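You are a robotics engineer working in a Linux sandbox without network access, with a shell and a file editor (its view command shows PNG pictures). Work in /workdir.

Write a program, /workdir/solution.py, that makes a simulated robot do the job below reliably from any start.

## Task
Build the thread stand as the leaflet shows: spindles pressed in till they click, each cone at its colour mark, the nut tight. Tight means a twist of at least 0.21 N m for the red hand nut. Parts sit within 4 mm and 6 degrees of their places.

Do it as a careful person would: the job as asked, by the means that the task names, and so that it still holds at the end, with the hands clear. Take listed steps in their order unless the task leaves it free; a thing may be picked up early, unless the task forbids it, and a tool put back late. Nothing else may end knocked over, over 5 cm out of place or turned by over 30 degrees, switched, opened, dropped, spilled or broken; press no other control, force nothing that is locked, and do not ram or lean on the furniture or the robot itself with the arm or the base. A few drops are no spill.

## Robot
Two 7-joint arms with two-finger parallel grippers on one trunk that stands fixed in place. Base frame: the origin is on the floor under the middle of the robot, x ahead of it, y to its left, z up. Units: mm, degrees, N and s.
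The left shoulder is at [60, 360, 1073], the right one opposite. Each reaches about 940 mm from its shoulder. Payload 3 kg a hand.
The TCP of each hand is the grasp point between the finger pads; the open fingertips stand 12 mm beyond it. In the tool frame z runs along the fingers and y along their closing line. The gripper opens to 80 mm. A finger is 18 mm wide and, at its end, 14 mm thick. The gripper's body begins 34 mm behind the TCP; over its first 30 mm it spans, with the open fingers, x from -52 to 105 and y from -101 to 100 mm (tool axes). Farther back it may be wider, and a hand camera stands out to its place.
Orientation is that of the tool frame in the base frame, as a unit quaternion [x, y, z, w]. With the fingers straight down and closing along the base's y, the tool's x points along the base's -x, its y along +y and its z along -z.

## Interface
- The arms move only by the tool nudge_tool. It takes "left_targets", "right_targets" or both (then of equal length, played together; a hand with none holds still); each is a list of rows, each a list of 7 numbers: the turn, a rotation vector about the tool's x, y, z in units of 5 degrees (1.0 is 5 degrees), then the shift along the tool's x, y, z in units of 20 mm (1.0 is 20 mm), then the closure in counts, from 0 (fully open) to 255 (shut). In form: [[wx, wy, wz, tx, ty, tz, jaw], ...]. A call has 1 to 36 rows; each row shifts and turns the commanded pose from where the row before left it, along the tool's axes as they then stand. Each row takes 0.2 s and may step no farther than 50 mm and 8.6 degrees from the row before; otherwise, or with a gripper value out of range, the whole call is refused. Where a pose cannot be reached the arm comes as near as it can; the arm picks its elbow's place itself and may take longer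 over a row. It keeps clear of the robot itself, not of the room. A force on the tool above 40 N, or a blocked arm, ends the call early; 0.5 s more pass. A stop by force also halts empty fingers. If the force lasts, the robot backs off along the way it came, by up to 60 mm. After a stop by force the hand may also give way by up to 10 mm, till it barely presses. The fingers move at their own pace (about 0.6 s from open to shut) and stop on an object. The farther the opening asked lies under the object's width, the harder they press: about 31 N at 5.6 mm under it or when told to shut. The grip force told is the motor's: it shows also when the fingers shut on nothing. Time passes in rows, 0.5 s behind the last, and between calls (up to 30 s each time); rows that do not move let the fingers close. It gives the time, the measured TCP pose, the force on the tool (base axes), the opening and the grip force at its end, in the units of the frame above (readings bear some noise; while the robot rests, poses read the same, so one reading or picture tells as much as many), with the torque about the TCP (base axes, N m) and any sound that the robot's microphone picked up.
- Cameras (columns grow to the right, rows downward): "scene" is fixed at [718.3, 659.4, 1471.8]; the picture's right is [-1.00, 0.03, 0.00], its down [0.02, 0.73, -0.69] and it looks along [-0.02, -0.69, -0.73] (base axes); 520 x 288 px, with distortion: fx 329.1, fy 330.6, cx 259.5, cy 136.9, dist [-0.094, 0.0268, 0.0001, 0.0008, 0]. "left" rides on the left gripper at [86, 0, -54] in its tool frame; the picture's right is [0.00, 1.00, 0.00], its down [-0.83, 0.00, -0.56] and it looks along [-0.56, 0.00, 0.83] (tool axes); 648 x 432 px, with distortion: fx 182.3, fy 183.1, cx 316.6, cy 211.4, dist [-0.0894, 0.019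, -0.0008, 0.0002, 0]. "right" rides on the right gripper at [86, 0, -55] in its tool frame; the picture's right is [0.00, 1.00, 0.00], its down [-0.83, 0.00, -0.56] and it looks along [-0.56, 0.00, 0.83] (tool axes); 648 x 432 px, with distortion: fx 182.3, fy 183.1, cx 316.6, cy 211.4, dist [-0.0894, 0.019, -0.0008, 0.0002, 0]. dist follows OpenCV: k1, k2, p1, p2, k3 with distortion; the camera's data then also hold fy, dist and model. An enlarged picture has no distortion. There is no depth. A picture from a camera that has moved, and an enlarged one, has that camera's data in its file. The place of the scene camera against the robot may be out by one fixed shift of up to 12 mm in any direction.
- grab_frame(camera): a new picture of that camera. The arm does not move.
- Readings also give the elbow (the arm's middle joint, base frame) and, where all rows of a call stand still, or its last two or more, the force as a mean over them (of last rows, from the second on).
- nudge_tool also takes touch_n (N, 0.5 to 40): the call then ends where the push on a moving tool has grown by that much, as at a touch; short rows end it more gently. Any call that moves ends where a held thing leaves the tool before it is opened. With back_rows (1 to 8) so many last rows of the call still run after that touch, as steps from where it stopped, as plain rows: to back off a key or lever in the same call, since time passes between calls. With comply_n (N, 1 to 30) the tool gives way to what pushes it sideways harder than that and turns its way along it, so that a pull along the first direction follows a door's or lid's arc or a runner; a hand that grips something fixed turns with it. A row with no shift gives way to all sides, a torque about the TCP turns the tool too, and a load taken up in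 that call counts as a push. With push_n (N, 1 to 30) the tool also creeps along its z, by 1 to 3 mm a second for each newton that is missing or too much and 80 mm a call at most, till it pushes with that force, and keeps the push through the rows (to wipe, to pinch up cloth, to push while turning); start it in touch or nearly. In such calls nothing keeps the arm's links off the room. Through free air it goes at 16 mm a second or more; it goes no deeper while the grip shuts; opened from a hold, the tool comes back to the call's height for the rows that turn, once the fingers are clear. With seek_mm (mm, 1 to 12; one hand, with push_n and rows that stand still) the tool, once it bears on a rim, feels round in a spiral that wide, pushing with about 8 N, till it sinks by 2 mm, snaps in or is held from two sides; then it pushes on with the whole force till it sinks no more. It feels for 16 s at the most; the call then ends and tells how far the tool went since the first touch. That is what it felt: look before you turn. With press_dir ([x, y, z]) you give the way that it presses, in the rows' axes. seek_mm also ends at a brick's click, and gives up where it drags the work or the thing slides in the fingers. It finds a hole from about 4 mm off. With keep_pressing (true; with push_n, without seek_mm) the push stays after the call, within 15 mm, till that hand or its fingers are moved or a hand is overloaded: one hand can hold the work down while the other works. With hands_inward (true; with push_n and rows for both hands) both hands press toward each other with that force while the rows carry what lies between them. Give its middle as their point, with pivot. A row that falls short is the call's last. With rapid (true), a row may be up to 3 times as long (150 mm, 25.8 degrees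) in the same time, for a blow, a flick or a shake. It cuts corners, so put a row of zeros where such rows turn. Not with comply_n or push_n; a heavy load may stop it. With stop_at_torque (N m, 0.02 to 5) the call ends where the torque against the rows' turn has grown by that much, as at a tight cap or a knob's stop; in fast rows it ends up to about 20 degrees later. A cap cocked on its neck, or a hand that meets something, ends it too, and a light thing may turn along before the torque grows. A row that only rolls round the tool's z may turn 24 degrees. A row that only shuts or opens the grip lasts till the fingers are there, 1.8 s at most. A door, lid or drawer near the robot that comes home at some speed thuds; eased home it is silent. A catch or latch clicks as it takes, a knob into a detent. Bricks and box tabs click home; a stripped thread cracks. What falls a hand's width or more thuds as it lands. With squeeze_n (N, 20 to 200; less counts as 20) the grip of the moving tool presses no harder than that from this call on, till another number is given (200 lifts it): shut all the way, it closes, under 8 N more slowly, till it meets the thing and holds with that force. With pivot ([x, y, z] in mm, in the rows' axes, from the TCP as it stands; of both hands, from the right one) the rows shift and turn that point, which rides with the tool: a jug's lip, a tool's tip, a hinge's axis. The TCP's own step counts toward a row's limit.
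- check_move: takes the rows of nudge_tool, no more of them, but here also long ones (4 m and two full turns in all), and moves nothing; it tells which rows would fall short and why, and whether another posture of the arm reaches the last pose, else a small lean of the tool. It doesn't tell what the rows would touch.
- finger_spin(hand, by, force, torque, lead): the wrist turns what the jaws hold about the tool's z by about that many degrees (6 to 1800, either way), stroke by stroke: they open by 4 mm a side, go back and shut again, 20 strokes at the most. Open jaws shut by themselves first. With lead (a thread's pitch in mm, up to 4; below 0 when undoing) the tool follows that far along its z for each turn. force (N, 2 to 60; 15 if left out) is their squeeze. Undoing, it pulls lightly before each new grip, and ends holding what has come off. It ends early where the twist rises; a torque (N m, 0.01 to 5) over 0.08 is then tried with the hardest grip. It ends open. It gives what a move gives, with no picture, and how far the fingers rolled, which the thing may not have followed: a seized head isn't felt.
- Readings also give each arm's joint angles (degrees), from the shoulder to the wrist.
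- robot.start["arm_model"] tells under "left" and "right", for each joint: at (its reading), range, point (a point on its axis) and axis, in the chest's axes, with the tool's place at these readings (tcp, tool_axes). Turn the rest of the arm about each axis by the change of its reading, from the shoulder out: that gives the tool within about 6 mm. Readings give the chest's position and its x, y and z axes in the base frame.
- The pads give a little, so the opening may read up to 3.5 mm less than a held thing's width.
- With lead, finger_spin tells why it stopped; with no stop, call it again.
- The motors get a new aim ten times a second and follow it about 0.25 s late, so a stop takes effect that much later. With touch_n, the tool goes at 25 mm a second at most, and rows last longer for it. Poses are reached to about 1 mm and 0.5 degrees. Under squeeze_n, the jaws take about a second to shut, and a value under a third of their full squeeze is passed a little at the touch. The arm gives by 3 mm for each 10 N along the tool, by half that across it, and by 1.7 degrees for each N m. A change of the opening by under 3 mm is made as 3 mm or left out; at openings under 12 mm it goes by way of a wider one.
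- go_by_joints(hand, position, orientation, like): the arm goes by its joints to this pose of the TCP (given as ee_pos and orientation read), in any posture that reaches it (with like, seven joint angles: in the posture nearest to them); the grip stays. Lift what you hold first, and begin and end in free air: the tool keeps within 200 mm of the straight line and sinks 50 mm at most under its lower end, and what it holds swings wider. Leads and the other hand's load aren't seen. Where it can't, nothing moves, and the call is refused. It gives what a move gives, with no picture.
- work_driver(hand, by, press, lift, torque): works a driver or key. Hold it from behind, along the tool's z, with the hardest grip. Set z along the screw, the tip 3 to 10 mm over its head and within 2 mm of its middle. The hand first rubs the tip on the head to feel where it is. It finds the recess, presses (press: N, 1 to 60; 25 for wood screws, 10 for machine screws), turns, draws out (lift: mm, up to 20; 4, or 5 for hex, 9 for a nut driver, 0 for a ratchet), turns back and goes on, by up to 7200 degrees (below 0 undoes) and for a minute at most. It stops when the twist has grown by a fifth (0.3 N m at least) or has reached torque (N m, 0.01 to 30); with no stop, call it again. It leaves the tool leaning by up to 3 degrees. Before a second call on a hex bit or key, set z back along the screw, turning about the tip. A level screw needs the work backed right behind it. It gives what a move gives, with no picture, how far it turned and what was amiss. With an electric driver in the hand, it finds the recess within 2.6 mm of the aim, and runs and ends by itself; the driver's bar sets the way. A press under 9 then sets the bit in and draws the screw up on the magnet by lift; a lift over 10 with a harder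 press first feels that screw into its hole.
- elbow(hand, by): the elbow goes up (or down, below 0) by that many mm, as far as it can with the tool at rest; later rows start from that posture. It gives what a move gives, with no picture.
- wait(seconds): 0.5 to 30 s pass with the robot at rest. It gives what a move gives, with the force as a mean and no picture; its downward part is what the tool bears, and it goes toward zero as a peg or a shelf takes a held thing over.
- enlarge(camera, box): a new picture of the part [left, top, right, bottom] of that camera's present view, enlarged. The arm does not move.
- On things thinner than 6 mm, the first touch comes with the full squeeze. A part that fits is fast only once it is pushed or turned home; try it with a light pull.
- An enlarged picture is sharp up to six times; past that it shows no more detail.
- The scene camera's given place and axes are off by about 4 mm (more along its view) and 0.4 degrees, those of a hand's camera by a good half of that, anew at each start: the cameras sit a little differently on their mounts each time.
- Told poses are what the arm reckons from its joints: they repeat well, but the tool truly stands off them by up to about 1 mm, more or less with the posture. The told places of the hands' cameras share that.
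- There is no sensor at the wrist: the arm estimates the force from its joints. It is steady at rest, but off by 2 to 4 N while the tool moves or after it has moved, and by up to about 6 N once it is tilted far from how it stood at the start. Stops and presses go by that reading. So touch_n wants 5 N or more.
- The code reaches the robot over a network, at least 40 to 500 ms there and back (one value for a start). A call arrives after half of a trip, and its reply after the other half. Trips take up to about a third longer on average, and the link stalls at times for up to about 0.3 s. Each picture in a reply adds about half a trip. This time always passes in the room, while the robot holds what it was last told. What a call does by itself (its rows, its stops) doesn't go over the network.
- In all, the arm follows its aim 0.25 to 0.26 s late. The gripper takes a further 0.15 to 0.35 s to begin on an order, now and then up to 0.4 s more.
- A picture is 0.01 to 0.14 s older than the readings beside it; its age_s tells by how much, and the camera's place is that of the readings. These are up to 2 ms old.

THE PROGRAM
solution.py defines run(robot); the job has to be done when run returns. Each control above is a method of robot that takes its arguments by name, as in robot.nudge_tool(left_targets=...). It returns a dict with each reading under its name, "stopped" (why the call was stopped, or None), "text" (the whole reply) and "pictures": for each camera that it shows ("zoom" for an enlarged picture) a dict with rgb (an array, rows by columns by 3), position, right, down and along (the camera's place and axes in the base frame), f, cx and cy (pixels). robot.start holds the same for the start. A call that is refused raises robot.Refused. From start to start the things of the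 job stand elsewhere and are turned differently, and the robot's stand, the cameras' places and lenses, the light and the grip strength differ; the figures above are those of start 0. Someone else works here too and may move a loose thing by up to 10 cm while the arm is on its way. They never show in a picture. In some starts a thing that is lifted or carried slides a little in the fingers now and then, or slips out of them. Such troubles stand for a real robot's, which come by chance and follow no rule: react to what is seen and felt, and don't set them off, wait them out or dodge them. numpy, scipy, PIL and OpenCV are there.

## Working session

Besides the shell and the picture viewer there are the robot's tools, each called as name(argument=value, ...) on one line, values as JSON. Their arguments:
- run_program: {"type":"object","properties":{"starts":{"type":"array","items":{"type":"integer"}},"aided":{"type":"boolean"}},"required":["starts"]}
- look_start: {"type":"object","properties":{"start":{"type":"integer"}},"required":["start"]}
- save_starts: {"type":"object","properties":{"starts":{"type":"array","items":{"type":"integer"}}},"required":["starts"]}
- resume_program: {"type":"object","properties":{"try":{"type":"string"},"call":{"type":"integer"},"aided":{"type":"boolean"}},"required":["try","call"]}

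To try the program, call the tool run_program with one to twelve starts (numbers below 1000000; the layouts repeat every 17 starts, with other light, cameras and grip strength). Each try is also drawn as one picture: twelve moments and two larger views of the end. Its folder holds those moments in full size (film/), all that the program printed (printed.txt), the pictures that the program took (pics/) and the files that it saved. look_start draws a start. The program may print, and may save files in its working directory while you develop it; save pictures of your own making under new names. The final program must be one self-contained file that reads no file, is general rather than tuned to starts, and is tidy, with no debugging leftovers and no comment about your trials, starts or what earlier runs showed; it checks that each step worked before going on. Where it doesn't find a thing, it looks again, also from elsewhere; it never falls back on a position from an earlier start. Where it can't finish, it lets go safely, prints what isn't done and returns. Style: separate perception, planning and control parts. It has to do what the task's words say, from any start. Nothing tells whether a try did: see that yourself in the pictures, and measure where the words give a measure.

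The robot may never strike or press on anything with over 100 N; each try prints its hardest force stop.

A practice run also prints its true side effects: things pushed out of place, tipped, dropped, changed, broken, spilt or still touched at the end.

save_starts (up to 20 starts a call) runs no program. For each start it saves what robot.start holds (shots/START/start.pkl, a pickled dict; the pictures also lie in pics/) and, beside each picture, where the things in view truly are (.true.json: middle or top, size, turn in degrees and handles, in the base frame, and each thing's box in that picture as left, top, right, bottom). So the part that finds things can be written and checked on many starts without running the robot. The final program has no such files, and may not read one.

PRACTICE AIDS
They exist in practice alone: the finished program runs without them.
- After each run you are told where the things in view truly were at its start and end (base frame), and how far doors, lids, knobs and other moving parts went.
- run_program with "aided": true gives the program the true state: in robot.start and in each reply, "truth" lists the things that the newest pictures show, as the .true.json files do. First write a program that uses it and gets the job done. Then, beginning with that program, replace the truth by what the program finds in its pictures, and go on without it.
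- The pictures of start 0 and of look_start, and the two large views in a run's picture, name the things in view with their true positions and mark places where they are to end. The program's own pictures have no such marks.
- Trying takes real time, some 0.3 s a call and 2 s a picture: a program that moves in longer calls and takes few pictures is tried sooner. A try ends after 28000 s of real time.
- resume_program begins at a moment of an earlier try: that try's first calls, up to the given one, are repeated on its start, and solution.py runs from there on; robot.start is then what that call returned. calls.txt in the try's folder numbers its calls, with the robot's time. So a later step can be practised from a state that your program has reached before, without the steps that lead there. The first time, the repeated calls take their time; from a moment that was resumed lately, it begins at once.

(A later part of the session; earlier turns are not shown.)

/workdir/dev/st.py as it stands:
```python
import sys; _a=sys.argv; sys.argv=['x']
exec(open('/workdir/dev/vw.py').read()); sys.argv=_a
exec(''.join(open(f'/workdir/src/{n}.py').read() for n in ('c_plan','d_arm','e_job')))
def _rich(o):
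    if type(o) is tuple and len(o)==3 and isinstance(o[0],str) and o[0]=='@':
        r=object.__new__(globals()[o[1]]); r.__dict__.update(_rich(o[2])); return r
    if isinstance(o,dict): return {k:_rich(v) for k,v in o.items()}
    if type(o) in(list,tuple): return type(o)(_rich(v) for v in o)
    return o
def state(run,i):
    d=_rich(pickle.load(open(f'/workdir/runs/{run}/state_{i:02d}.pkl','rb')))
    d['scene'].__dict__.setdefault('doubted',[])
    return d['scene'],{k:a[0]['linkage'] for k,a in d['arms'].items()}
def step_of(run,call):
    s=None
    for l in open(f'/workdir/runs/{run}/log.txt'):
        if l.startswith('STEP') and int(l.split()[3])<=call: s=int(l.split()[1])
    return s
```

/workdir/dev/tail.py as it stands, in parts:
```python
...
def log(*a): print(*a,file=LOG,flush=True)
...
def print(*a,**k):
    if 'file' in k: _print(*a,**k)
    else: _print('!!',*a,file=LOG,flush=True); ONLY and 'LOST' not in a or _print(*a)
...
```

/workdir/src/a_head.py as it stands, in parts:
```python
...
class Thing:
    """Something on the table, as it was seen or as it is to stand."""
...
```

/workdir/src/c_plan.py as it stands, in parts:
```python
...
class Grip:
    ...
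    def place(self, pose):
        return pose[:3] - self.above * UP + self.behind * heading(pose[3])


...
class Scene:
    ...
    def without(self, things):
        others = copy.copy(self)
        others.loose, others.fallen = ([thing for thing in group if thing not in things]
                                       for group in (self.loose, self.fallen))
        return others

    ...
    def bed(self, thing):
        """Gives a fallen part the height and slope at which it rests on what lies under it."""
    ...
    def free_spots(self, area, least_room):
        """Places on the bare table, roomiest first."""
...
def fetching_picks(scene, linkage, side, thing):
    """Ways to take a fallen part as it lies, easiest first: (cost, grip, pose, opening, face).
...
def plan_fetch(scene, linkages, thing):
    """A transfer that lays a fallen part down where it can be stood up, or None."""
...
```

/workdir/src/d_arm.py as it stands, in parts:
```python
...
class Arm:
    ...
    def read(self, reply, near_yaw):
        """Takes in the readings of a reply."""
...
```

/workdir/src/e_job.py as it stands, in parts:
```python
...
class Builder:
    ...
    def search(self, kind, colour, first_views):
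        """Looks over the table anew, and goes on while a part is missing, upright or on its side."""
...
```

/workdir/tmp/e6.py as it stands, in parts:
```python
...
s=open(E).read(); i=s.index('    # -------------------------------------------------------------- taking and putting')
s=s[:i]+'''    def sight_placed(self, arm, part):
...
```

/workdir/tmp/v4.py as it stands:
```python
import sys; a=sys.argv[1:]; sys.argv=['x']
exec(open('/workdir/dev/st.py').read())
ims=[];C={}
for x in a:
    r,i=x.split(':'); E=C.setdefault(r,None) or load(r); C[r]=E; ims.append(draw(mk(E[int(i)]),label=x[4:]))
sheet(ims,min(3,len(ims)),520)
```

```bash
cd /workdir && for s in 65 66 57; do echo "=== $s"; grep -n "!!\|NOTE\|====\|PICK" runs/036_start$s/log.txt | cut -c1-230 | head -70; done; for s in 66 57; do grep -n -B4 -m1 "stops so far" runs/036_start$s/log.txt | cut -c1-330; done
```

```text
=== 65
22:==== ('spindle', 124.0)
23:PICK spindle [ 843.5 -342.9  745. ] Grip(side='right', lean=50, behind=0, above=88) [ 843.5 -342.9  833.   -30.    50. ] -> [827.  125.5 851.   33.   50. ]
35:NOTE sabotage [816.3 -32.3 964.   13.   50.2] 0.0
36:!! Trying again: dropped 34.
47:NOTE standing 13 spindle [821.2  39.5 756. ] 16 q 0.69
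54:NOTE fallen 16 fallen spindle [827.1   0.5 756. ] 83 0.0 q 0.71 True []
60:NOTE fallen 18 fallen spindle [826.2  -0.8 756. ] 83 0.0 q 0.69 True []
62:PICK spindle [ 825.8 -384.9  745. ] Grip(side='right', lean=50, behind=0, above=88) [ 825.8 -384.9  833.   -35.    50. ] -> [827.  125.5 851.   33.   50. ]
88:==== ('spindle', 52.0)
92:NOTE fallen 25 fallen spindle [827.1   0.7 756. ] 83 0.0 q 0.71 True []
93:PICK spindle [ 860.3 -301.3  745. ] Grip(side='right', lean=30, behind=0, above=76) [ 860.3 -301.3  821.     5.    30. ] -> [812.   55.1 839.   28.   30. ]
103:NOTE sabotage [806.2 -49.8 902.7  21.8  29.9] 0.0
104:!! Trying again: dropped 95.
115:NOTE standing 30 spindle [845.8 -60.4 740. ] 25 q 0.65
122:NOTE fallen 33 fallen spindle [ 857.6 -137.7  740. ] 77 0.0 q 0.72 True []
128:NOTE fallen 35 fallen spindle [826.2  -0.5 756. ] 83 0.0 q 0.69 True []
133:NOTE fallen 37 fallen spindle [ 857.8 -137.8  740. ] 77 0.0 q 0.71 True []
134:PICK spindle [ 876.5 -259.2  745. ] Grip(side='right', lean=30, behind=0, above=76) [ 876.5 -259.2  821.     5.    30. ] -> [812.   55.1 839.   28.   30. ]
160:==== ('spindle', -52.0)
164:NOTE fallen 44 fallen spindle [827.1   1.2 756. ] 83 0.0 q 0.70 True []
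168:NOTE fallen 46 fallen spindle [ 857.6 -137.7  740. ] 78 0.0 q 0.72 True []
169:PICK mast [ 894.6 -218.   745. ] Grip(side='right', lean=40, behind=0, above=168) [ 894.6 -218.   913.   -22.3   40. ] -> [ 570. -390.  908.  -90.   40.]
194:NOTE fallen 53 fallen spindle [826.2  -0.7 756. ] 83 0.0 q 0.69 True []
199:NOTE fallen 55 fallen spindle [ 857.8 -137.9  740. ] 78 0.0 q 0.72 True []
200:!! Trying again: no spindle is to be had.
213:NOTE fallen 59 fallen spindle [827.2   0.3 756. ] 83 0.0 q 0.69 True []
217:NOTE fallen 61 fallen spindle [ 857.6 -137.9  740. ] 77 0.0 q 0.72 True []
218:!! Trying again: no spindle is to be had.
232:NOTE fallen 65 fallen spindle [826.   -0.7 756. ] 83 0.0 q 0.69 True []
237:NOTE fallen 67 fallen spindle [ 857.6 -137.8  740. ] 77 0.0 q 0.72 True []
238:!! Trying again: no spindle is to be had.
251:NOTE fallen 71 fallen spindle [827.4   0.5 756. ] 83 0.0 q 0.71 True []
255:NOTE fallen 73 fallen spindle [ 857.8 -137.7  740. ] 77 0.0 q 0.71 True []
256:!! LOST no spindle is to be had
=== 66
22:==== ('spindle', 124.0)
23:PICK spindle [ 818.6 -418.8  745. ] Grip(side='right', lean=40, behind=0, above=76) [ 818.6 -418.8  821.    -5.    40. ] -> [773.5 145.5 839.   33.2  40. ]
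34:NOTE sabotage [ 785.4 -156.3  964.6   13.2   39.4] 0.0
35:!! Trying again: dropped 33.
50:NOTE standing 15 spindle [ 967.3 -186.8  740. ] -24 q 0.68
65:NOTE standing 19 spindle [ 520.8 -198.7  740. ] 32 q 0.78
76:NOTE standing 22 spindle [ 985.4 -277.9  740. ] -6 q 0.67
99:PICK spindle [ 826.8 -375.   745. ] Grip(side='right', lean=40, behind=0, above=76) [ 826.8 -375.   821.     0.    40. ] -> [773.5 145.5 839.   33.2  40. ]
109:NOTE sabotage [754.3 106.5 965.7  31.7  39.9] 0.0
110:!! Trying again: dropped 102.
121:NOTE standing 33 spindle [707.1  91.1 740. ] -20 q 0.73
127:NOTE fallen 36 fallen spindle [687.8  63.4 740. ] 70 0.0 q 0.60 True []
128:NOTE standing 36 spindle [ 979.3 -149.   740. ] 20 q 0.66
147:NOTE standing 42 spindle [ 958.1 -252.   740. ] -28 q 0.69
158:NOTE standing 45 spindle [ 986.3 -276.3  740. ] -10 q 0.65
185:NOTE fallen 53 fallen spindle [688.6  62.8 740. ] 70 0.0 q 0.60 True []
187:PICK spindle [ 834.8 -330.8  745. ] Grip(side='right', lean=40, behind=0, above=76) [ 834.8 -330.8  821.     0.    40. ] -> [773.5 145.5 839.   33.2  40. ]
199:!! Trying again: the spindle slipped out of the fingers.
210:NOTE standing 58 spindle [ 965.2 -185.6  740. ] -30 q 0.72
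217:NOTE fallen 61 fallen spindle [873.5 -20.2 740. ] 40 0.0 q 0.72 True []
232:NOTE standing 65 spindle [ 520.2 -198.7  740. ] 32 q 0.77
247:NOTE standing 70 spindle [ 986.  -277.3  740. ] -30 q 0.65
274:NOTE fallen 78 fallen spindle [688.1  62.6 740. ] 70 0.0 q 0.61 True []
279:NOTE fallen 80 fallen spindle [873.4 -19.9 740. ] 40 0.0 q 0.71 True []
280:PICK spindle [ 843. -287.  745.] Grip(side='right', lean=40, behind=0, above=76) [ 843. -287.  821.    5.   40.] -> [773.5 145.5 839.   33.2  40. ]
292:!! Trying again: the spindle slipped out of the fingers.
303:NOTE standing 85 spindle [ 985.1 -133.1  740. ] 39 q 0.72
310:NOTE fallen 88 fallen spindle [841.7 -31.8 740. ] 60 0.0 q 0.74 True [([842.0, -31.0, 751.0], -42.0, 97)]
311:NOTE standing 88 spindle [ 967.3 -187.   740. ] -36 q 0.69
325:NOTE standing 92 spindle [ 957.9 -252.2  740. ] -21 q 0.70
340:NOTE standing 97 spindle [ 992.9 -254.7  740. ] -38 q 0.67
367:NOTE fallen 105 fallen spindle [687.6  63.4 740. ] 70 0.0 q 0.62 True []
372:NOTE fallen 107 fallen spindle [873.5 -19.9 740. ] 40 0.0 q 0.70 True [([842.0, -31.0, 751.0], -42.0, 97)]
376:NOTE fallen 109 fallen spindle [841.7 -31.9 740. ] 60 0.0 q 0.73 True [([842.0, -31.0, 751.0], -42.0, 97)]
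377:PICK holder [662.6  56.3 740. ] Grip(side='right', lean=20, behind=0, above=26) [662.6  56.3 766.    0.   20. ] -> [ 570. -400.  766.   -5.   20.]
396:!! Trying again: the holder is not where it was put.
409:NOTE standing 117 spindle [ 520.3 -198.2  740. ] -26 q 0.75
420:NOTE standing 120 spindle [ 986.4 -276.4  740. ] 2 q 0.65
442:NOTE standing 126 spindle [ 518.4 -339.9  740. ] -12 q 0.70
447:NOTE posture right [-11.3, 10.3, 1.2, 114.7, -6.1, 35.7, -165.8] [ 0.2  0.1 -0.1 -0.  -0.3]
451:NOTE fallen 129 fallen spindle [688.3  62.8 740. ] 70 0.0 q 0.61 True []
452:NOTE take fallen spindle Grip(side='left', lean=np.float64(0.0), behind=40.0, above=16.0) [674.9  25.1 756.   70.5   0. ] -> fallen spindle [640. -10. 756.  90.   0.] 20
473:NOTE fallen 131 fallen spindle [642.7  30.  740. ] -90 0.0 q 0.64 True []
478:NOTE fallen 133 fallen spindle [873.4 -19.9 740. ] 40 0.0 q 0.71 True [([842.0, -31.0, 751.0], -42.0, 97)]
482:NOTE fallen 135 fallen spindle [841.4 -31.9 740. ] 60 0.0 q 0.74 True [([842.0, -31.0, 751.0], -42.0, 97)]
487:NOTE fallen 137 fallen spindle [642.8  29.8 740. ] -90 0.0 q 0.64 True []
489:NOTE take fallen spindle Grip(side='right', lean=np.float64(0.0), behind=-0.0, above=16.0) [642.8  29.8 756.  -89.8   0. ] -> fallen spindle [ 680. -400.  756.  -90.    0.] 42
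499:!! Trying again: the hand met something on its way down.
507:NOTE fallen 140 fallen spindle [622.5  19.7 740. ] 87 0.0 q 0.64 True []
512:NOTE standing 141 spindle [ 519.7 -198.7  740. ] 35 q 0.78
527:NOTE standing 146 spindle [1006.2 -215.5  740. ] -34 q 0.68
553:NOTE fallen 154 fallen spindle [873.5 -19.9 740. ] 40 0.0 q 0.70 True [([842.0, -31.0, 751.0], -42.0, 97)]
557:NOTE fallen 156 fallen spindle [841.7 -32.  740. ] 60 0.0 q 0.72 True [([842.0, -31.0, 751.0], -42.0, 97)]
562:NOTE fallen 158 fallen spindle [622.3  19.5 740. ] -93 0.0 q 0.65 True []
564:NOTE take fallen spindle Grip(side='right', lean=66.0, behind=0, above=72.0) [621.1  -2.4 756.  -93.  -24. ] -> spindle [ 765.9 -102.4  835.   -31.8   66. ] 24
587:NOTE fallen 161 fallen spindle [873.4 -20.1 740. ] 40 0.0 q 0.72 True [([842.0, -31.0, 751.0], -42.0, 97)]
591:NOTE fallen 163 fallen spindle [841.7 -31.7 740. ] 60 0.0 q 0.75 True [([842.0, -31.0, 751.0], -42.0, 97)]
593:PICK spindle [ 765.9 -102.4  763. ] Grip(side='left', lean=25, behind=0, above=76) [ 765.9 -102.4  839.   -31.8   25. ] -> [773.5 145.5 839.  -16.8  25. ]
618:==== ('spindle', 52.0)
623:NOTE fallen 170 fallen spindle [873.6 -20.  740. ] 40 0.0 q 0.71 True [([842.0, -31.0, 751.0], -42.0, 97)]
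627:NOTE fallen 172 fallen spindle [841.7 -31.6 740. ] 60 0.0 q 0.75 True [([842.0, -31.0, 751.0], -42.0, 97)]
628:!! Trying again: no spindle is to be had.
640:NOTE standing 175 spindle [ 520.8 -198.9  740. ] -14 q 0.77
644:NOTE posture right [-10.8, 10.2, 0.6, 115.0, -5.5, 35.3, -166.4] [-0.1 -0.1  0.   0.2 -0.2]
656:NOTE standing 180 spindle [ 985.8 -277.1  740. ] -1 q 0.64
682:NOTE fallen 188 fallen spindle [873.5 -20.  740. ] 40 0.0 q 0.70 True [([842.0, -31.0, 751.0], -42.0, 97)]
686:NOTE fallen 190 fallen spindle [842.  -31.8 740. ] 60 0.0 q 0.74 True [([842.0, -31.0, 751.0], -42.0, 97)]
687:!! Trying again: no spindle is to be had.
699:NOTE standing 193 spindle [ 957.9 -251.6  740. ] -42 q 0.70
714:NOTE standing 198 spindle [1002.9 -223.6  740. ] 1 q 0.64
=== 57
22:==== ('spindle', 124.0)
23:PICK spindle [ 859.2 -411.8  745. ] Grip(side='right', lean=50, behind=0, above=88) [ 859.2 -411.8  833.    -5.    50. ] -> [813.2 143.9 851.   32.2  50. ]
33:NOTE sabotage [ 818.  -410.   967.1   -4.9   50.1] 0.0
34:!! Trying again: dropped 32.
63:NOTE fallen 19 fallen spindle [ 856.6 -446.5  761. ] -87 0.0 q 0.58 True []
68:NOTE fallen 21 fallen spindle [ 857.2 -453.6  753.8] -88 0.0 q 0.61 True []
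69:NOTE take fallen spindle Grip(side='right', lean=np.float64(15.0), behind=-40.0, above=16.0) [ 858.4 -493.6  758.   -36.2   15. ] -> fallen spindle [560. 180. 756. -90.  15.] 71
85:!! Trying again: the hand was stopped on its way.
87:NOTE posture right [15.5, 4.4, -3.3, 116.9, -8.9, 34.4, -161.6] [ 0.  -0.4  0.3  0.1  0.1]
92:NOTE standing 22 spindle [610.3 200.2 740. ] 46 q 0.65
98:NOTE fallen 25 fallen spindle [563.8 232.7 740. ] -91 0.0 q 0.63 True []
108:NOTE fallen 28 fallen spindle [564.1 232.5 740. ] -91 0.0 q 0.64 True []
110:NOTE posture left [-10.8, 10.2, 0.6, 115.0, -6.1, 35.3, -165.7] [-0.4  0.4  0.5  0.2 -0. ]
111:NOTE take fallen spindle Grip(side='right', lean=66.0, behind=0, above=72.0) [563.7 210.5 756.  -91.  -24. ] -> spindle [804.8 -31.9 835.  -22.8  66. ] 24
131:PICK spindle [804.8 -31.9 763. ] Grip(side='left', lean=25, behind=0, above=76) [804.8 -31.9 839.  -27.8  25. ] -> [813.2 143.9 839.  -17.8  25. ]
158:==== ('spindle', 52.0)
160:PICK spindle [ 856.8 -367.3  745. ] Grip(side='right', lean=35, behind=0, above=88) [ 856.8 -367.3  833.   -55.    35. ] -> [809.8  71.9 851.   32.2  35. ]
185:==== ('spindle', -52.0)
186:PICK spindle [ 856.9 -324.   745. ] Grip(side='right', lean=40, behind=0, above=76) [ 856.9 -324.   821.     5.    40. ] -> [804.8 -31.9 839.   22.2  40. ]
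197:NOTE sabotage [ 798.2 -184.7  921.4   13.5   40. ] 0.0
198:!! Trying again: dropped 183.
208:NOTE standing 44 spindle [ 806.3 -165.7  740. ] 18 q 0.66
214:NOTE fallen 47 fallen spindle [ 842.9 -178.1  740. ] 50 0.0 q 0.66 True []
219:NOTE fallen 49 fallen spindle [ 842.8 -178.2  740. ] 50 0.0 q 0.66 True []
220:PICK spindle [ 854.2 -277.1  745. ] Grip(side='right', lean=50, behind=0, above=76) [ 854.2 -277.1  821.    10.    50. ] -> [804.8 -31.9 839.   22.2  50. ]
247:==== ('spindle', -124.0)
251:NOTE fallen 56 fallen spindle [ 842.9 -178.   740. ] 50 0.0 q 0.66 True []
252:PICK mast [ 855.2 -232.1  745. ] Grip(side='right', lean=40, behind=0, above=168) [ 855.2 -232.1  913.     1.3   40. ] -> [570. 220. 908.   0.  40.]
275:NOTE fallen 63 fallen spindle [ 842.7 -178.4  740. ] 50 0.0 q 0.66 True []
276:NOTE take fallen spindle Grip(side='right', lean=np.float64(30.0), behind=-40.0, above=16.0) [ 868.7 -148.   756.    11.5   30. ] -> fallen spindle [ 700. -390.  756.    0.   30.] 59
297:NOTE fallen 65 fallen spindle [ 654.9 -388.7  740. ] -2 0.0 q 0.61 True []
301:NOTE fallen 67 fallen spindle [ 655.  -388.6  740. ] -1 0.0 q 0.61 True []
302:NOTE take fallen spindle Grip(side='right', lean=66.0, behind=0, above=72.0) [ 677.  -389.1  756.    -1.2  -24. ] -> spindle [ 801.3 -103.8  835.    47.2   66. ] 24
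322:PICK spindle [ 801.3 -103.8  763. ] Grip(side='right', lean=25, behind=0, above=76) [ 801.3 -103.8  839.    17.2   25. ] -> [ 801.3 -103.8  839.    17.2   25. ]
492-    458 r [642.8  29.8 756.  -89.8   0. ] e [ 1.9  0.6  5.3  0.2 -0. ] F [-0.3 -2.1 18.2] T 0.14 g 42.2 q52,8  
493-    459 r [642.8  29.8 756.  -89.8   0. ] e [ 1.8  0.6  5.2  0.2 -0.1] F [ 1.  -3.1 24.5] T 0.17 g 42.0 q52,8  
494-    460 r [642.8  29.8 756.  -89.8   0. ] e [ 1.8  0.5  5.3 -0.1 -0.3] F [ 0.8 -4.8 31.7] T 0.2 g 42.0 q52,8  
495-    461 r [642.8  29.8 758.  -89.8   0. ] e [ 1.1  0.6  3.6 -0.1 -0.4] F [ 2.3 -2.7 35.4] T 0.19 g 41.8 q52,8 touch 
496:    462 r [642.8  29.8 750.  -89.8   0. ] e [ 2.9  0.6 11.8 -0.1 -0.2] F [-0.7  2.8  4.7] T -0.04 g 42.2 q52,9 touch ['stops so far: 1, the hardest at 41 N', 'stopped in row 5 (right hand): the force on the tool passed its limit at 41 N (the readings are from after the stop); the commande']
278-    253 r [ 868.7 -148.   777.8   11.5   30. ] e [-0.8  0.4 -0.5 -0.   0.1] F [-0.3  0.3  0. ] T 0.03 g 59.0 q69,19  
279-    254 r [ 868.7 -148.   777.8   11.5   30. ] e [-0.8  0.2 -0.5 -0.1 -0. ] F [-0.2  0.5  0.1] T 0.02 g 59.0 q69,19  
280-    255 r [ 868.7 -148.   777.8   11.5   30. ] e [ 0.3 -0.  -0.7 -0.1 -0. ] F [-1.2  1.6  0.4] T -0.14 g 59.0 q69,19  
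281-    256 r [ 868.7 -148.   758.    11.5   30. ] e [-0.7 -0.4 -0.6 -0.1  0.1] F [-0.2  0.   1.4] T 0.11 g 59.0 q72,19 touch 
282:    257 r [ 868.7 -148.   750.    11.5   30. ] e [ 0.  -0.8  4.4 -0.1  0.1] F [-0.8  0.7  1.2] T -0.03 g 59.0 q73,19 touch ['stops so far: 1, the hardest at 40 N', 'stopped in row 8 (right hand): the force on the tool passed its limit at 40 N (the readings are from after the stop); the commande']
```

```bash
cd /workdir && python3 tmp/v4.py 036_start65:43 036_start65:45 036_start65:58 036_start66:169 036_start66:171 036_start66:139; ls runs/036_start65 runs/036_start66; sed -n 186,199p runs/036_start66/log.txt | cut -c1-250; sed -n 485,500p runs/036_start66/log.txt | cut -c1-250; sed -n 68,90p runs/036_start57/log.txt | cut -c1-330
```

```text
runs/036_start65:
calls.txt
film
film.png
log.txt
pics
printed.txt
solution.py
state_00.pkl
state_01.pkl
state_02.pkl
state_19.pkl
views.pkl

runs/036_start66:
calls.txt
film
film.png
log.txt
pics
printed.txt
solution.py
state_00.pkl
state_01.pkl
state_19.pkl
views.pkl
    173 l [ 700.  480. 1050.   20.   20.] e [ 0.3 -0.1  0.6 -0.1 -0.1] F [-0.5  0.3 -0.1] T -0.15 g 80.0 q11,-30  
PICK spindle [ 834.8 -330.8  745. ] Grip(side='right', lean=40, behind=0, above=76) [ 834.8 -330.8  821.     0.    40. ] -> [773.5 145.5 839.   33.2  40. ]
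    174 r grip 24 24.0 [ 700.1 -480.3 1050.   -19.9   19.9] F [ 0.8  1.3 -2.5] T -0.11 
    175 r [ 834.8 -330.8  873.7    0.    40. ] e [ 0.2 -0.1 -0.2 -0.1 -0. ] F [ 1.3  3.8 -1.5] T -0.25 g 24.0 q45,-2  
  survey 54 s2 p4 h4 c4 m1 b1 n1
  see 55 spindle [ 834.8 -330.8  745. ] d [-0.5  0.3  0. ] yaw 0.0 q 0.77 []
    178 r [ 834.3 -330.5  873.7    0.    40. ] e [ 0.7 -0.4 -0.2 -0.1 -0. ] F [ 1.4  3.4 -1.3] T -0.23 g 24.0 q45,-2  
    179 r [ 834.3 -330.5  873.7    0.    40. ] e [-0.4  0.4 -0.1 -0.1 -0. ] F [ 1.8  3.5 -1. ] T -0.23 g 24.0 q45,-2  
    180 r [ 834.3 -330.5  821.     0.    40. ] e [-0.1  0.  -0.3 -0.1 -0. ] F [ 1.   3.9 -1.1] T -0.21 g 24.0 q52,-4 touch 
    181 r grip 0.0 9.2 [ 834.2 -330.5  820.8   -0.1   40. ] F [ 1.   4.1 -1.2] T -0.22 
    182 r [ 834.3 -330.5  865.8    0.    40. ] e [-0.4 -0.8 -0.5 -0.1 -0. ] F [ 0.6  2.7 -3.1] T -0.28 g 9.2 q46,-2  
    184 r grip 0.0 0.0 [769.7  23.3 964.5  25.5  40.2] F [-0.4  3.5  0.7] T -0.16 
    184 r [750.8 130.6 889.7  33.2  40. ] e [  18.9 -107.3   74.8   -7.7    0.2] F [-0.4  3.5  0.7] T -0.16 g 0.0 q40,4  
!! Trying again: the spindle slipped out of the fingers.
    452 l grip 80.0 80.0 [608.9  49.2 906.2 -29.6  35.4] F [-0.1  0.1 -0.3] T 0.08 
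  survey 136 s0 p4 h4 c4 m1 b1 n1
NOTE fallen 137 fallen spindle [642.8  29.8 740. ] -90 0.0 q 0.64 True []
    455 l [ 700.  480. 1050.   20.   20.] e [ 0.2  0.2 -0.9 -0.3 -0.2] F [-0.1  0.1 -2.4] T 0.05 g 80.0 q12,-32  
NOTE take fallen spindle Grip(side='right', lean=np.float64(0.0), behind=-0.0, above=16.0) [642.8  29.8 756.  -89.8   0. ] -> fallen spindle [ 680. -400.  756.  -90.    0.] 42
    456 r grip 42.0 42.0 [ 699.7 -480.1 1049.5  -19.7   20.2] F [-0.5  2.  -0.8] T -0.12 
    457 r [642.8  29.8 756.  -89.8   0. ] e [2.7 0.6 5.8 0.1 0. ] F [-1.1 -1.3 12.9] T 0.09 g 42.2 q52,8  
    458 r [642.8  29.8 756.  -89.8   0. ] e [ 1.9  0.6  5.3  0.2 -0. ] F [-0.3 -2.1 18.2] T 0.14 g 42.2 q52,8  
    459 r [642.8  29.8 756.  -89.8   0. ] e [ 1.8  0.6  5.2  0.2 -0.1] F [ 1.  -3.1 24.5] T 0.17 g 42.0 q52,8  
    460 r [642.8  29.8 756.  -89.8   0. ] e [ 1.8  0.5  5.3 -0.1 -0.3] F [ 0.8 -4.8 31.7] T 0.2 g 42.0 q52,8  
    461 r [642.8  29.8 758.  -89.8   0. ] e [ 1.1  0.6  3.6 -0.1 -0.4] F [ 2.3 -2.7 35.4] T 0.19 g 41.8 q52,8 touch 
    462 r [642.8  29.8 750.  -89.8   0. ] e [ 2.9  0.6 11.8 -0.1 -0.2] F [-0.7  2.8  4.7] T -0.04 g 42.2 q52,9 touch ['stops so far: 1, the hardest at 41 N', 'stopped in row 5 (right hand): the force on the tool passed its limit at 41 N (the readings
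    463 r [642.8  29.8 750.  -89.8   0. ] e [ 2.6  0.6 11.9 -0.1 -0.4] F [-0.2  3.7  2.1] T -0.02 g 42.0 q52,9 touch ['stops so far: 1, the hardest at 41 N', "stopped in row 7 (right hand): touch; cmd lies on the row's line, as far along as the tool 
    464 r [645.7  30.4 756.  -89.8  -0.2] e [ 0.3  0.   5.8  0.  -0.1] F [-1.5  1.1 12.9] T -0.03 g 42.2 q52,9  ['stops so far: 1, the hardest at 41 N']
!! Trying again: the hand met something on its way down.
    465 r [ 700. -480. 1050.  -20.   20.] e [-0.6 -0.2 -5.2  0.  -0. ] F [ 2.2  3.3 -2. ] T -0.21 g 42.0 q10,10  ['stops so far: 1, the hardest at 41 N']
NOTE fallen 21 fallen spindle [ 857.2 -453.6  753.8] -88 0.0 q 0.61 True []
NOTE take fallen spindle Grip(side='right', lean=np.float64(15.0), behind=-40.0, above=16.0) [ 858.4 -493.6  758.   -36.2   15. ] -> fallen spindle [560. 180. 756. -90.  15.] 71
    66 r grip 71.28164183430286 71.0 [ 817.9 -442.6  904.9   -6.2   35. ] F [ 0.   1.8 -0.4] T 0.06 
    67 r [ 858.4 -493.6  779.7  -36.2   15. ] e [-0.7  0.1 -0.1 -0.  -0.1] F [0.1 0.5 0.3] T -0.04 g 71.0 q65,-4  
    68 r [ 858.4 -493.6  779.7  -36.2   15. ] e [-0.6 -0.   0.6 -0.  -0.1] F [-0.4  0.9  0. ] T -0.02 g 71.0 q65,-4  
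    69 r [ 858.4 -493.6  760.   -36.2   15. ] e [-0.3 -0.2  0.3  0.   0.2] F [-0.6  0.8  0.4] T -0.11 g 71.0 q68,-6 touch 
    70 r [ 858.4 -493.6  752.   -36.2   15. ] e [0.4 0.1 1.4 0.  0.1] F [-0.5  1.8  2.9] T -0.08 g 70.9 q69,-6 touch 
    71 r [ 858.4 -493.6  754.2  -36.2   15. ] e [ 0.5 -0.2  0.   0.   0.1] F [0.3 1.  0.6] T -0.08 g 71.0 q69,-6  
    72 r grip 0.0 8.6 [ 858.9 -493.8  754.3  -36.2   15.2] F [0.4 0.9 0.7] T -0.08 
    73 r [ 858.4 -493.6  764.3  -36.2   15. ] e [ 0.1 -0.4 -0.1  0.   0.1] F [-0.4  0.4 -1.7] T -0.05 g 8.6 q67,-6  
    75 r [560.  179.5 768.2 -90.   15.1] e [-1.  -1.  -1.2  0.3 -0. ] F [-0.5  1.2 -0.4] T -0.17 g 8.6 q66,-12  
    76 r [560.  179.5 767.  -90.   15.1] e [-0.7 -0.1 -0.  -0.2  0.1] F [0.6 0.7 0.2] T -0.13 g 8.6 q67,-12  
    77 r [560.  179.5 772.2 -90.   15.1] e [-0.4 -0.5 -0.3 -0.2  0.2] F [-0.7  0.7 -1.2] T -0.15 g 8.6 q66,-12  
    78 r [560.  179.5 749.2 -90.   15.1] e [-0.1 -0.1  5.2 -0.2  0.1] F [0.  0.5 0.8] T 0.07 g 8.6 q68,-12 touch ["stopped in row 11 (right hand): touch; cmd lies on the row's line, as far along as the tool got"]
    79 r [560.  179.5 749.2 -90.   15.1] e [ 0.1  0.7  5.3 -0.2  0.1] F [-0.3  1.   0.4] T 0.0 g 8.6 q69,-12 touch ["stopped in row 5 (right hand): touch; cmd lies on the row's line, as far along as the tool got"]
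    80 r grip 34 33.7 [560.1 180.2 754.4 -90.2  15.2] F [-0.6  1.1 -0.1] T 0.0 
    81 r [560.  288.4 873.9 -90.   15.1] e [  0.4 -71.6   0.4  -0.2  -0. ] F [ 0.1 -0.1 -1.6] T -0.15 g 33.7 q75,-11  ['right hand out of reach, approached as far as the arm can: row 14 (row 14: the arm is stretched; short by 4.0 mm and 0.0 degrees)']
!! Trying again: the hand was stopped on its way.
    82 r [ 560.4  216.8 1100.   -90.2   15.1] e [  -1.6   -1.6 -173.     0.2   -0.2] F [-0.2  0.7 -0.1] T -0.09 g 33.7 q71,-11  ['right hand out of reach, approached as far as the arm can: row 3 (row 3: the arm is stretched; short by 11.0 mm and 0.0 degrees)']
NOTE posture right [15.5, 4.4, -3.3, 116.9, -8.9, 34.4, -161.6] [ 0.  -0.4  0.3  0.1  0.1]
    84 r [ 700. -480. 1050.  -20.   20.] e [-0.2 -0.3 -0.3  0.1  0.1] F [0.8 0.3 0.2] T 0.04 g 33.7 q10,-12  
    85 l [ 690.  230. 1010.    0.   25.] e [-0.5  0.  -1.  -0.1  0.2] F [ 0.4 -2.8 -1.2] T 0.18 g 80.0 q11,14  
    86 l grip 80.0 80.0 [ 689.6  230.  1009.1   -0.1   25.2] F [ 0.4 -2.9 -1.3] T 0.19 
```

View /workdir/tmp/m.png

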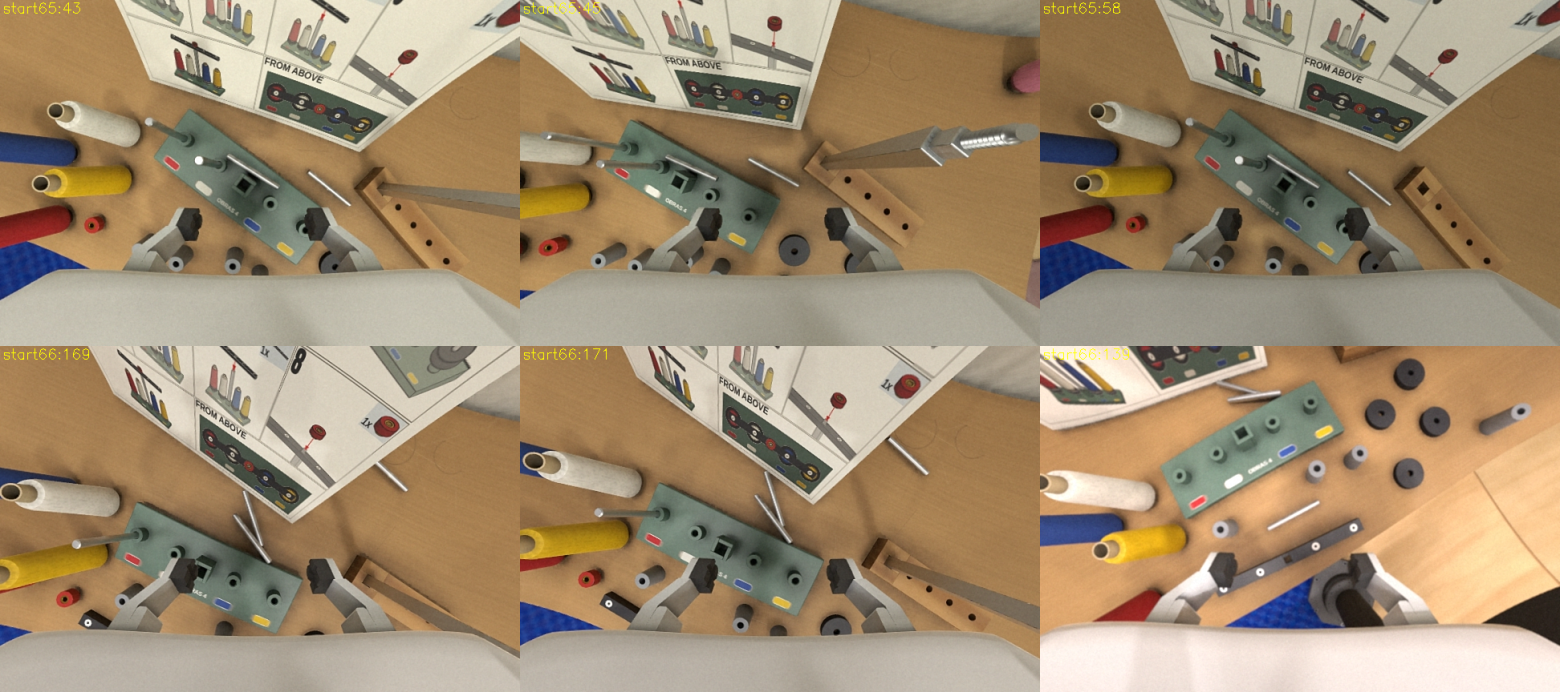

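```bash
cd /workdir && cat > tmp/q2.py <<'EOF'
import glob,re,numpy as np
np.set_printoptions(precision=0,suppress=True)
def vec(s): return np.array([float(x) for x in s.split()])
rows=[]
for f in sorted(glob.glob('runs/0[23]*/log.txt')):
    L=open(f).read().split('\n'); kind=None; seen=[]; base=None
    for i,l in enumerate(L):
        m=re.match(r'  see \d+ socket \[(.*?)\]',l)
        if m and base is None: base=vec(m[1])
        m=re.match(r'PICK (?:\w+ )??(spindle|plate|holder|cone|mast|bar|nut) \[(.*?)\]',l)
        if m: kind=m[1]; src=vec(m[2])
        m=re.match(r'NOTE sabotage \[(.*?)\]',l); nat=False
        if not m and 'slipped out' in l:
            m=re.search(r'grip 0.0 [\d.]+ \[(.*?)\]',L[i-2]); nat=True
        if m and kind:
            p=vec(m[1]); land=None; res='?'
            for l2 in L[i+2:]:
                if l2.startswith(('NOTE sabotage','====','END')) or 'slipped out' in l2: break
                m2=re.match(r'NOTE fallen \d+ [a-z ]*?'+kind+r' \[(.*?)\] (-?\d+)',l2)
                if m2 and land is None and all(np.hypot(*(vec(m2[1])-s)[:2])>6 for s in seen): land=vec(m2[1]); yaw=m2[2]
                if m2: seen.append(vec(m2[1]))
            lost=any('LOST' in l2 and kind in l2 for l2 in L[i:])
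            rows.append((kind,f[5:16].rstrip('/'),nat,p[:3],land,base,lost))
import sys
for r in sorted(rows,key=lambda r:(r[0],r[3][1])):
    if r[0] in sys.argv[1:] and r[5] is not None:
        print(r[0][:4],r[1],'N' if r[2] else 's','dx %4d y %4d z %4d'%(r[3][0]-r[5][0],r[3][1]-r[5][1],r[3][2]),'' if r[4] is None else '-> dx %4d y %4d z %3d  moved %4d %4d'%(*(r[4]-r[5])[:2],r[4][2],*(r[4]-r[3])[:2]),'LOST' if r[6] else '')
import collections
print(collections.Counter((r[0],r[2]) for r in rows))
EOF
python3 tmp/q2.py spindle
```

```text
spin 036_start57 s dx    9 y -430 z  967 -> dx   47 y -467 z 761  moved   38  -36 
spin 022_start7 s dx   44 y -405 z  976  
spin 028_start2 N dx  -75 y -411 z  762 -> dx   18 y  -76 z 756  moved   93  335 
spin 028_start5 s dx   56 y -425 z  964 -> dx  -51 y   25 z 756  moved -107  451 
spin 028_start5 N dx  -68 y -408 z  789 -> dx  -82 y -424 z 740  moved  -13  -15 
spin 035_start54 s dx  -20 y -380 z  891  
spin 028_start10 s dx   31 y -386 z  891 -> dx  -48 y   29 z 756  moved  -79  415 
spin 026_start21 N dx -213 y -379 z  766  LOST
spin 036_start64 s dx   12 y -367 z  977 -> dx  -27 y -399 z 740  moved  -39  -32 
spin 022_start1 s dx   45 y -340 z  977 -> dx  122 y   44 z 740  moved   77  384 
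spin 035_start66 s dx   61 y -354 z  892  
spin 034_start47 s dx    9 y -342 z  976 -> dx  -36 y -300 z 740  moved  -45   41 
spin 035_start63 s dx   37 y -326 z  966  LOST
spin 035_start63 s dx   16 y -312 z  977 -> dx  -30 y -304 z 740  moved  -46    8 LOST
spin 034_start50 s dx   30 y -327 z  945 -> dx    1 y -377 z 740  moved  -29  -50 
spin 034_start49 s dx   72 y -312 z  923  
spin 035_start64 s dx  -26 y -307 z  890  
spin 028_start8 s dx  -36 y -289 z  953 -> dx  -52 y   14 z 756  moved  -16  303 LOST
spin 034_start49 s dx   10 y -286 z  892 -> dx    8 y -261 z 740  moved   -2   24 
spin 034_start46 s dx   -5 y -263 z  893 -> dx  -13 y -221 z 740  moved   -8   42 
spin 022_start2 s dx   19 y -266 z  930 -> dx  147 y  -64 z 740  moved  127  202 LOST
spin 028_start1 s dx   49 y -262 z  961 -> dx  135 y -289 z 740  moved   86  -26 LOST
spin 023_start7 s dx   29 y -255 z 1058 -> dx  -48 y   29 z 752  moved  -77  285 LOST
spin 034_start55 s dx  -56 y -242 z  954 -> dx -120 y -223 z 752  moved  -63   18 
spin 036_start56 s dx   15 y -233 z  919 -> dx    9 y -200 z 749  moved   -6   32 
spin 022_start6 s dx  -10 y -225 z  945 -> dx -207 y  308 z 740  moved -197  533 LOST
spin 035_start66 s dx   19 y -227 z  965 -> dx   -5 y -192 z 750  moved  -24   34 
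spin 034_start51 s dx   -9 y -208 z  962 -> dx   43 y -182 z 740  moved   53   26 LOST
spin 035_start54 s dx  -34 y -186 z  954 -> dx  -88 y -193 z 750  moved  -54   -7 
spin 036_start57 s dx  -10 y -205 z  921 -> dx   33 y -198 z 740  moved   44    6 
spin 034_start57 s dx   -5 y -203 z  951 -> dx  -24 y -160 z 756  moved  -18   42 LOST
spin 028_start2 s dx   14 y -184 z  965 -> dx  -52 y   20 z 756  moved  -66  204 
spin 028_start1 s dx  -30 y -178 z  892 -> dx  -26 y -147 z 756  moved    3   31 LOST
spin 028_start5 s dx    5 y -185 z  959 -> dx  -55 y -190 z 740  moved  -61   -5 
spin 035_start56 s dx    9 y -184 z  919 -> dx    8 y -164 z 754  moved    0   20 
spin 026_start21 N dx -249 y -167 z  772 -> dx  -45 y   43 z 752  moved  203  210 LOST
spin 026_start21 N dx -247 y -166 z  763 -> dx -240 y -166 z 753  moved    6    0 LOST
spin 036_start66 s dx   13 y -179 z  964  LOST
spin 034_start53 s dx   12 y -160 z  965 -> dx   88 y -184 z 740  moved   76  -23 LOST
spin 023_start2 s dx    9 y -158 z  935 -> dx   94 y -144 z 747  moved   85   13 
spin 028_start3 s dx  -30 y -136 z  954 -> dx  -46 y   28 z 756  moved  -16  165 LOST
spin 034_start49 s dx  -22 y -158 z  967 -> dx  -60 y -146 z 756  moved  -37   12 
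spin 034_start59 s dx  -40 y -140 z  953 -> dx -180 y  -97 z 740  moved -140   42 
spin 035_start64 N dx  -22 y -152 z  891 -> dx   -5 y -142 z 756  moved   17    9 
spin 036_start63 s dx   13 y -133 z  965 -> dx   29 y  -96 z 756  moved   15   36 
spin 034_start48 s dx   -9 y -130 z  892 -> dx   -4 y -217 z 740  moved    5  -87 
spin 034_start53 s dx   -1 y -134 z  913 -> dx   -7 y -124 z 756  moved   -5   10 LOST
spin 022_start5 s dx  -23 y -131 z  945 -> dx  -95 y -363 z 740  moved  -71 -231 
spin 023_start14 s dx   20 y -107 z  935 -> dx   71 y  -77 z 746  moved   51   30 
spin 032_start8 N dx   -3 y -110 z  889  
spin 034_start50 s dx  -12 y -116 z  926 -> dx  -24 y -198 z 753  moved  -12  -81 
spin 028_start2 s dx    6 y -102 z  965 -> dx   23 y -186 z 750  moved   17  -84 
spin 035_start65 s dx  -22 y  -76 z  967 -> dx  -59 y  -73 z 756  moved  -37    2 
spin 035_start64 N dx  -13 y  -91 z  926 -> dx   14 y  -96 z 756  moved   27   -5 
spin 034_start55 s dx  -19 y  -78 z  902  
spin 028_start2 s dx    1 y  -76 z  965 -> dx -280 y -235 z 740  moved -281 -159 
spin 028_start8 s dx    7 y  -77 z  951  LOST
spin 026_start25 N dx  -15 y  -59 z  918 -> dx   35 y  -61 z 752  moved   51   -1 LOST
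spin 036_start65 s dx    4 y  -54 z  902 -> dx   56 y -142 z 740  moved   51  -87 LOST
spin 035_start52 s dx  -17 y  -55 z  945 -> dx  -35 y  -48 z 756  moved  -18    7 
spin 023_start10 s dx    8 y  -52 z  932 -> dx   22 y  -36 z 752  moved   14   16 LOST
spin 028_start2 N dx   24 y  -47 z  777 -> dx   47 y  -60 z 756  moved   23  -13 
spin 036_start65 s dx   14 y  -36 z  964 -> dx   25 y   -4 z 756  moved   10   32 LOST
spin 026_start21 N dx -252 y  -33 z  773  LOST
spin 035_start64 s dx  -23 y  -43 z  976 -> dx   -6 y -122 z 756  moved   16  -79 
spin 023_start11 s dx    0 y  -31 z 1058 -> dx   82 y  -80 z 746  moved   82  -48 LOST
spin 036_start66 N dx   -2 y  -32 z  968 -> dx   69 y  -55 z 740  moved   72  -23 LOST
spin 034_start57 s dx  -10 y   -7 z  903 -> dx -110 y  -53 z 740  moved -100  -45 LOST
spin 028_start3 s dx  -53 y   17 z  904 -> dx  -84 y   28 z 740  moved  -31   10 LOST
spin 036_start66 N dx   -2 y    0 z  964 -> dx  101 y  -43 z 740  moved  103  -43 LOST
spin 034_start51 N dx  -26 y   10 z  900 -> dx  -98 y   45 z 740  moved  -72   35 LOST
spin 035_start51 s dx  -17 y   19 z  965 -> dx -109 y  -29 z 740  moved  -91  -49 
spin 034_start57 s dx  -15 y   15 z  902  LOST
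spin 028_start1 s dx  -25 y   38 z  945 -> dx  -30 y   28 z 756  moved   -5  -10 LOST
spin 026_start21 N dx  -13 y   39 z 1012 -> dx  -43 y   34 z 752  moved  -30   -4 LOST
spin 034_start55 s dx  -13 y   37 z  975 -> dx  -26 y   84 z 756  moved  -13   46 
spin 028_start3 s dx  -13 y   60 z  965 -> dx -136 y   31 z 740  moved -122  -28 LOST
spin 034_start47 s dx  -31 y   36 z  945 -> dx  -38 y   52 z 756  moved   -7   15 
spin 023_start5 s dx  -12 y   36 z 1047 -> dx  173 y  -20 z 740  moved  185  -57 LOST
spin 035_start65 s dx    6 y   58 z  965 -> dx -138 y   65 z 740  moved -145    6 
spin 034_start48 s dx    5 y   80 z  966 -> dx   15 y   93 z 765  moved    9   13 
spin 036_start66 s dx  -18 y   83 z  965 -> dx  -84 y   39 z 740  moved  -66  -43 LOST
spin 034_start47 s dx  -32 y   84 z  965 -> dx  -24 y   72 z 756  moved    8  -12 
spin 028_start10 s dx  -13 y   93 z  966 -> dx  -52 y    2 z 756  moved  -38  -90 
spin 035_start56 s dx  -22 y   83 z  966  
spin 035_start52 s dx  -20 y  107 z  965 -> dx  -31 y  113 z 756  moved  -11    5 
spin 028_start8 s dx  -45 y  104 z  930 -> dx  -66 y  163 z 751  moved  -21   59 LOST
spin 035_start53 s dx  -36 y  106 z  966 -> dx -101 y   92 z 740  moved  -65  -13 
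spin 035_start53 s dx  -35 y  107 z  965  
spin 035_start51 s dx  -25 y  109 z  962 -> dx  -32 y  155 z 754  moved   -7   45 
spin 028_start10 s dx  -22 y  111 z  975 -> dx  -50 y   14 z 756  moved  -28  -96 
spin 034_start50 s dx  -18 y  106 z  958 -> dx -110 y  107 z 740  moved  -91    0 
spin 036_start63 s dx  -20 y  130 z  966 -> dx  -90 y  124 z 740  moved  -69   -6 
spin 035_start53 N dx -121 y  126 z  855 -> dx -108 y  101 z 740  moved   13  -24 
spin 036_start64 s dx  -42 y  130 z  966 -> dx  -55 y  153 z 756  moved  -13   22 
spin 028_start5 s dx  -32 y  130 z  928 -> dx -131 y  149 z 740  moved  -99   19 
Counter({('holder', False): 85, ('plate', False): 81, ('spindle', False): 80, ('cone', False): 38, ('mast', False): 22, ('spindle', True): 16, ('bar', False): 10, ('plate', True): 8, ('cone', True): 7, ('nut', False): 5, ('holder', True): 4, ('bar', True): 4, ('nut', True): 3})
```

```bash
cd /workdir && cat > tmp/q3.py <<'EOF'
exec(open('/workdir/dev/st.py').read())
np.set_printoptions(precision=1,suppress=True,linewidth=200)
for run,st,things in (('036_start65',19,[((857.6,-137.8,740),77),((827,0.5,756),83)]),('036_start66',19,[((873.5,-20,740),40),((841.7,-31.7,740),60)])):
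    sc,L=state(run,st)
    print(run,'leaflet',sc.leaflet.place,sc.leaflet.yaw,'base',sc.base.place,sc.base.yaw,'rack',sc.rack.place,[ (t.place,round(t.yaw),t.slope) for t in sc.fallen])
    for p,y in things:
        t=Thing('fallen spindle',np.array(p,float),y); sc.fallen=[t]; sc.bed(t)
        for name in ('none','leaflet','rack','fitted','base'):
            s=copy.copy(sc)
            if name=='fitted': s.fitted=[]
            elif name!='none': setattr(s,name,None)
            print('  ',p,'without',name,[len(fetching_picks(s,L[k],k,t)) for k in L])
EOF
python3 tmp/q3.py
```

```text
036_start65 leaflet [920.3  33.  740. ] 6 base [793.4   5.9 740. ] -12.0 rack [ 860.3 -301.3  740. ] [(array([827.4,   0.5, 756. ]), 83, np.float64(0.0)), (array([ 857.8, -137.7,  740. ]), 77, np.float64(0.0))]
   (857.6, -137.8, 740) without none [0, 9]
   (857.6, -137.8, 740) without leaflet [0, 14]
   (857.6, -137.8, 740) without rack [0, 40]
   (857.6, -137.8, 740) without fitted [0, 9]
   (857.6, -137.8, 740) without base [0, 94]
   (827, 0.5, 756) without none [0, 0]
   (827, 0.5, 756) without leaflet [0, 0]
   (827, 0.5, 756) without rack [0, 0]
   (827, 0.5, 756) without fitted [0, 0]
   (827, 0.5, 756) without base [4, 82]
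036_start66 leaflet [945.2 123.7 740. ] -14 base [761.7  21.8 740. ] -1.75 rack [ 835.2 -330.7  740. ] [(array([873.5, -19.8, 740. ]), 40, np.float64(0.0)), (array([842. , -31.8, 740. ]), 60, np.float64(0.0))]
   (873.5, -20, 740) without none [0, 0]
   (873.5, -20, 740) without leaflet [0, 6]
   (873.5, -20, 740) without rack [0, 0]
   (873.5, -20, 740) without fitted [0, 0]
   (873.5, -20, 740) without base [0, 21]
   (841.7, -31.7, 740) without none [0, 0]
   (841.7, -31.7, 740) without leaflet [0, 0]
   (841.7, -31.7, 740) without rack [0, 0]
   (841.7, -31.7, 740) without fitted [0, 0]
   (841.7, -31.7, 740) without base [0, 87]
```

```bash
cd /workdir && cat > tmp/q3.py <<'EOF'
exec(open('/workdir/dev/st.py').read())
import time
np.set_printoptions(precision=1,suppress=True,linewidth=200)
for st in (2,19):
    sc,L=state('036_start65',st)
    for t in sc.fallen[1:]:
        w=fetching_picks(sc,L['right'],'right',t)
        for x in w: print(round(x[0],1),x[1],x[2],round(x[3]),x[4])
        t0=time.time(); r=plan_fetch(sc,L,t); print(r and (r.pick,r.release),time.time()-t0)
        others=sc.without([t])
        print(others.free_spots((560, 760, -400, 401), 17))
        print([(x.name,x.place[:2]) for x in sc.loose])
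EOF
python3 tmp/q3.py
```

```text
None 2.3425631523132324
[array([ 560., -380.,  740.]), array([ 600., -400.,  740.]), array([700., 130., 740.]), array([560., 170., 740.]), array([ 660., -400.,  740.]), array([ 560., -250.,  740.]), array([610., 400., 740.]), array([560., 400., 740.]), array([700.,  90., 740.]), array([690.,  30., 740.]), array([ 560., -340.,  740.]), array([ 620., -140.,  740.])]
[('plate', array([ 654.6, -209.2])), ('nut', array([606.3, 233.2])), ('holder', array([622.8, 119.9])), ('holder', array([632.8,  52.7])), ('holder', array([671.2, -35.1])), ('holder', array([659.2, -91.4])), ('white cone', array([791.2, 245.8])), ('red cone', array([581. , 307.2])), ('yellow cone', array([706.1, 223.4])), ('blue cone', array([701.2, 354.7])), ('bar', array([564.6, -36.2])), ('plate', array([ 737. , -337.3])), ('plate', array([ 730.6, -209.7])), ('plate', array([ 637.3, -301.8])), ('mast', array([ 894.6, -218. ]))]
9.1 Grip(side='right', lean=np.float64(30.0), behind=-0.0, above=16.0) [ 857.8 -137.7  756.    39.    30. ] 45 0
9.9 Grip(side='right', lean=np.float64(30.0), behind=-0.0, above=16.0) [ 857.8 -137.7  756.    39.    30. ] 37 0
10.3 Grip(side='right', lean=np.float64(30.0), behind=22.0, above=16.0) [ 852.8 -159.1  756.  -283.    30. ] 28 0
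10.5 Grip(side='right', lean=np.float64(30.0), behind=-0.0, above=16.0) [ 857.8 -137.7  756.  -303.    30. ] 35 0
11.1 Grip(side='right', lean=np.float64(30.0), behind=22.0, above=16.0) [ 852.8 -159.1  756.  -283.    30. ] 20 0
11.3 Grip(side='right', lean=np.float64(30.0), behind=-0.0, above=16.0) [ 857.8 -137.7  756.  -303.    30. ] 27 0
12.2 Grip(side='right', lean=np.float64(15.0), behind=-0.0, above=16.0) [ 857.8 -137.7  756.    39.    15. ] 45 0
14.1 Grip(side='right', lean=np.float64(30.0), behind=-22.0, above=16.0) [ 862.7 -116.2  756.  -303.    30. ] 35 0
14.9 Grip(side='right', lean=np.float64(30.0), behind=-22.0, above=16.0) [ 862.7 -116.2  756.  -303.    30. ] 27 0
None 8.871093273162842
[array([700., 130., 740.]), array([ 560., -240.,  740.]), array([560., 170., 740.]), array([ 650., -400.,  740.]), array([610., 400., 740.]), array([560., 400., 740.]), array([700.,  90., 740.]), array([690.,  30., 740.]), array([620., -10., 740.]), array([ 620., -140.,  740.]), array([ 560., -280.,  740.]), array([640., 180., 740.])]
[('plate', array([ 652.2, -215.2])), ('nut', array([606.2, 232.2])), ('holder', array([622.7, 119.7])), ('holder', array([632.7,  52.5])), ('holder', array([672.3, -33.8])), ('holder', array([660.8, -90. ])), ('white cone', array([790.8, 245. ])), ('red cone', array([581. , 306.8])), ('yellow cone', array([705.9, 223.2])), ('blue cone', array([701.5, 352. ])), ('bar', array([565.8, -34.7])), ('plate', array([ 732. , -336.3])), ('plate', array([ 730.8, -209.6])), ('plate', array([ 636.9, -301.5])), ('mast', array([ 570., -390.]))]
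```

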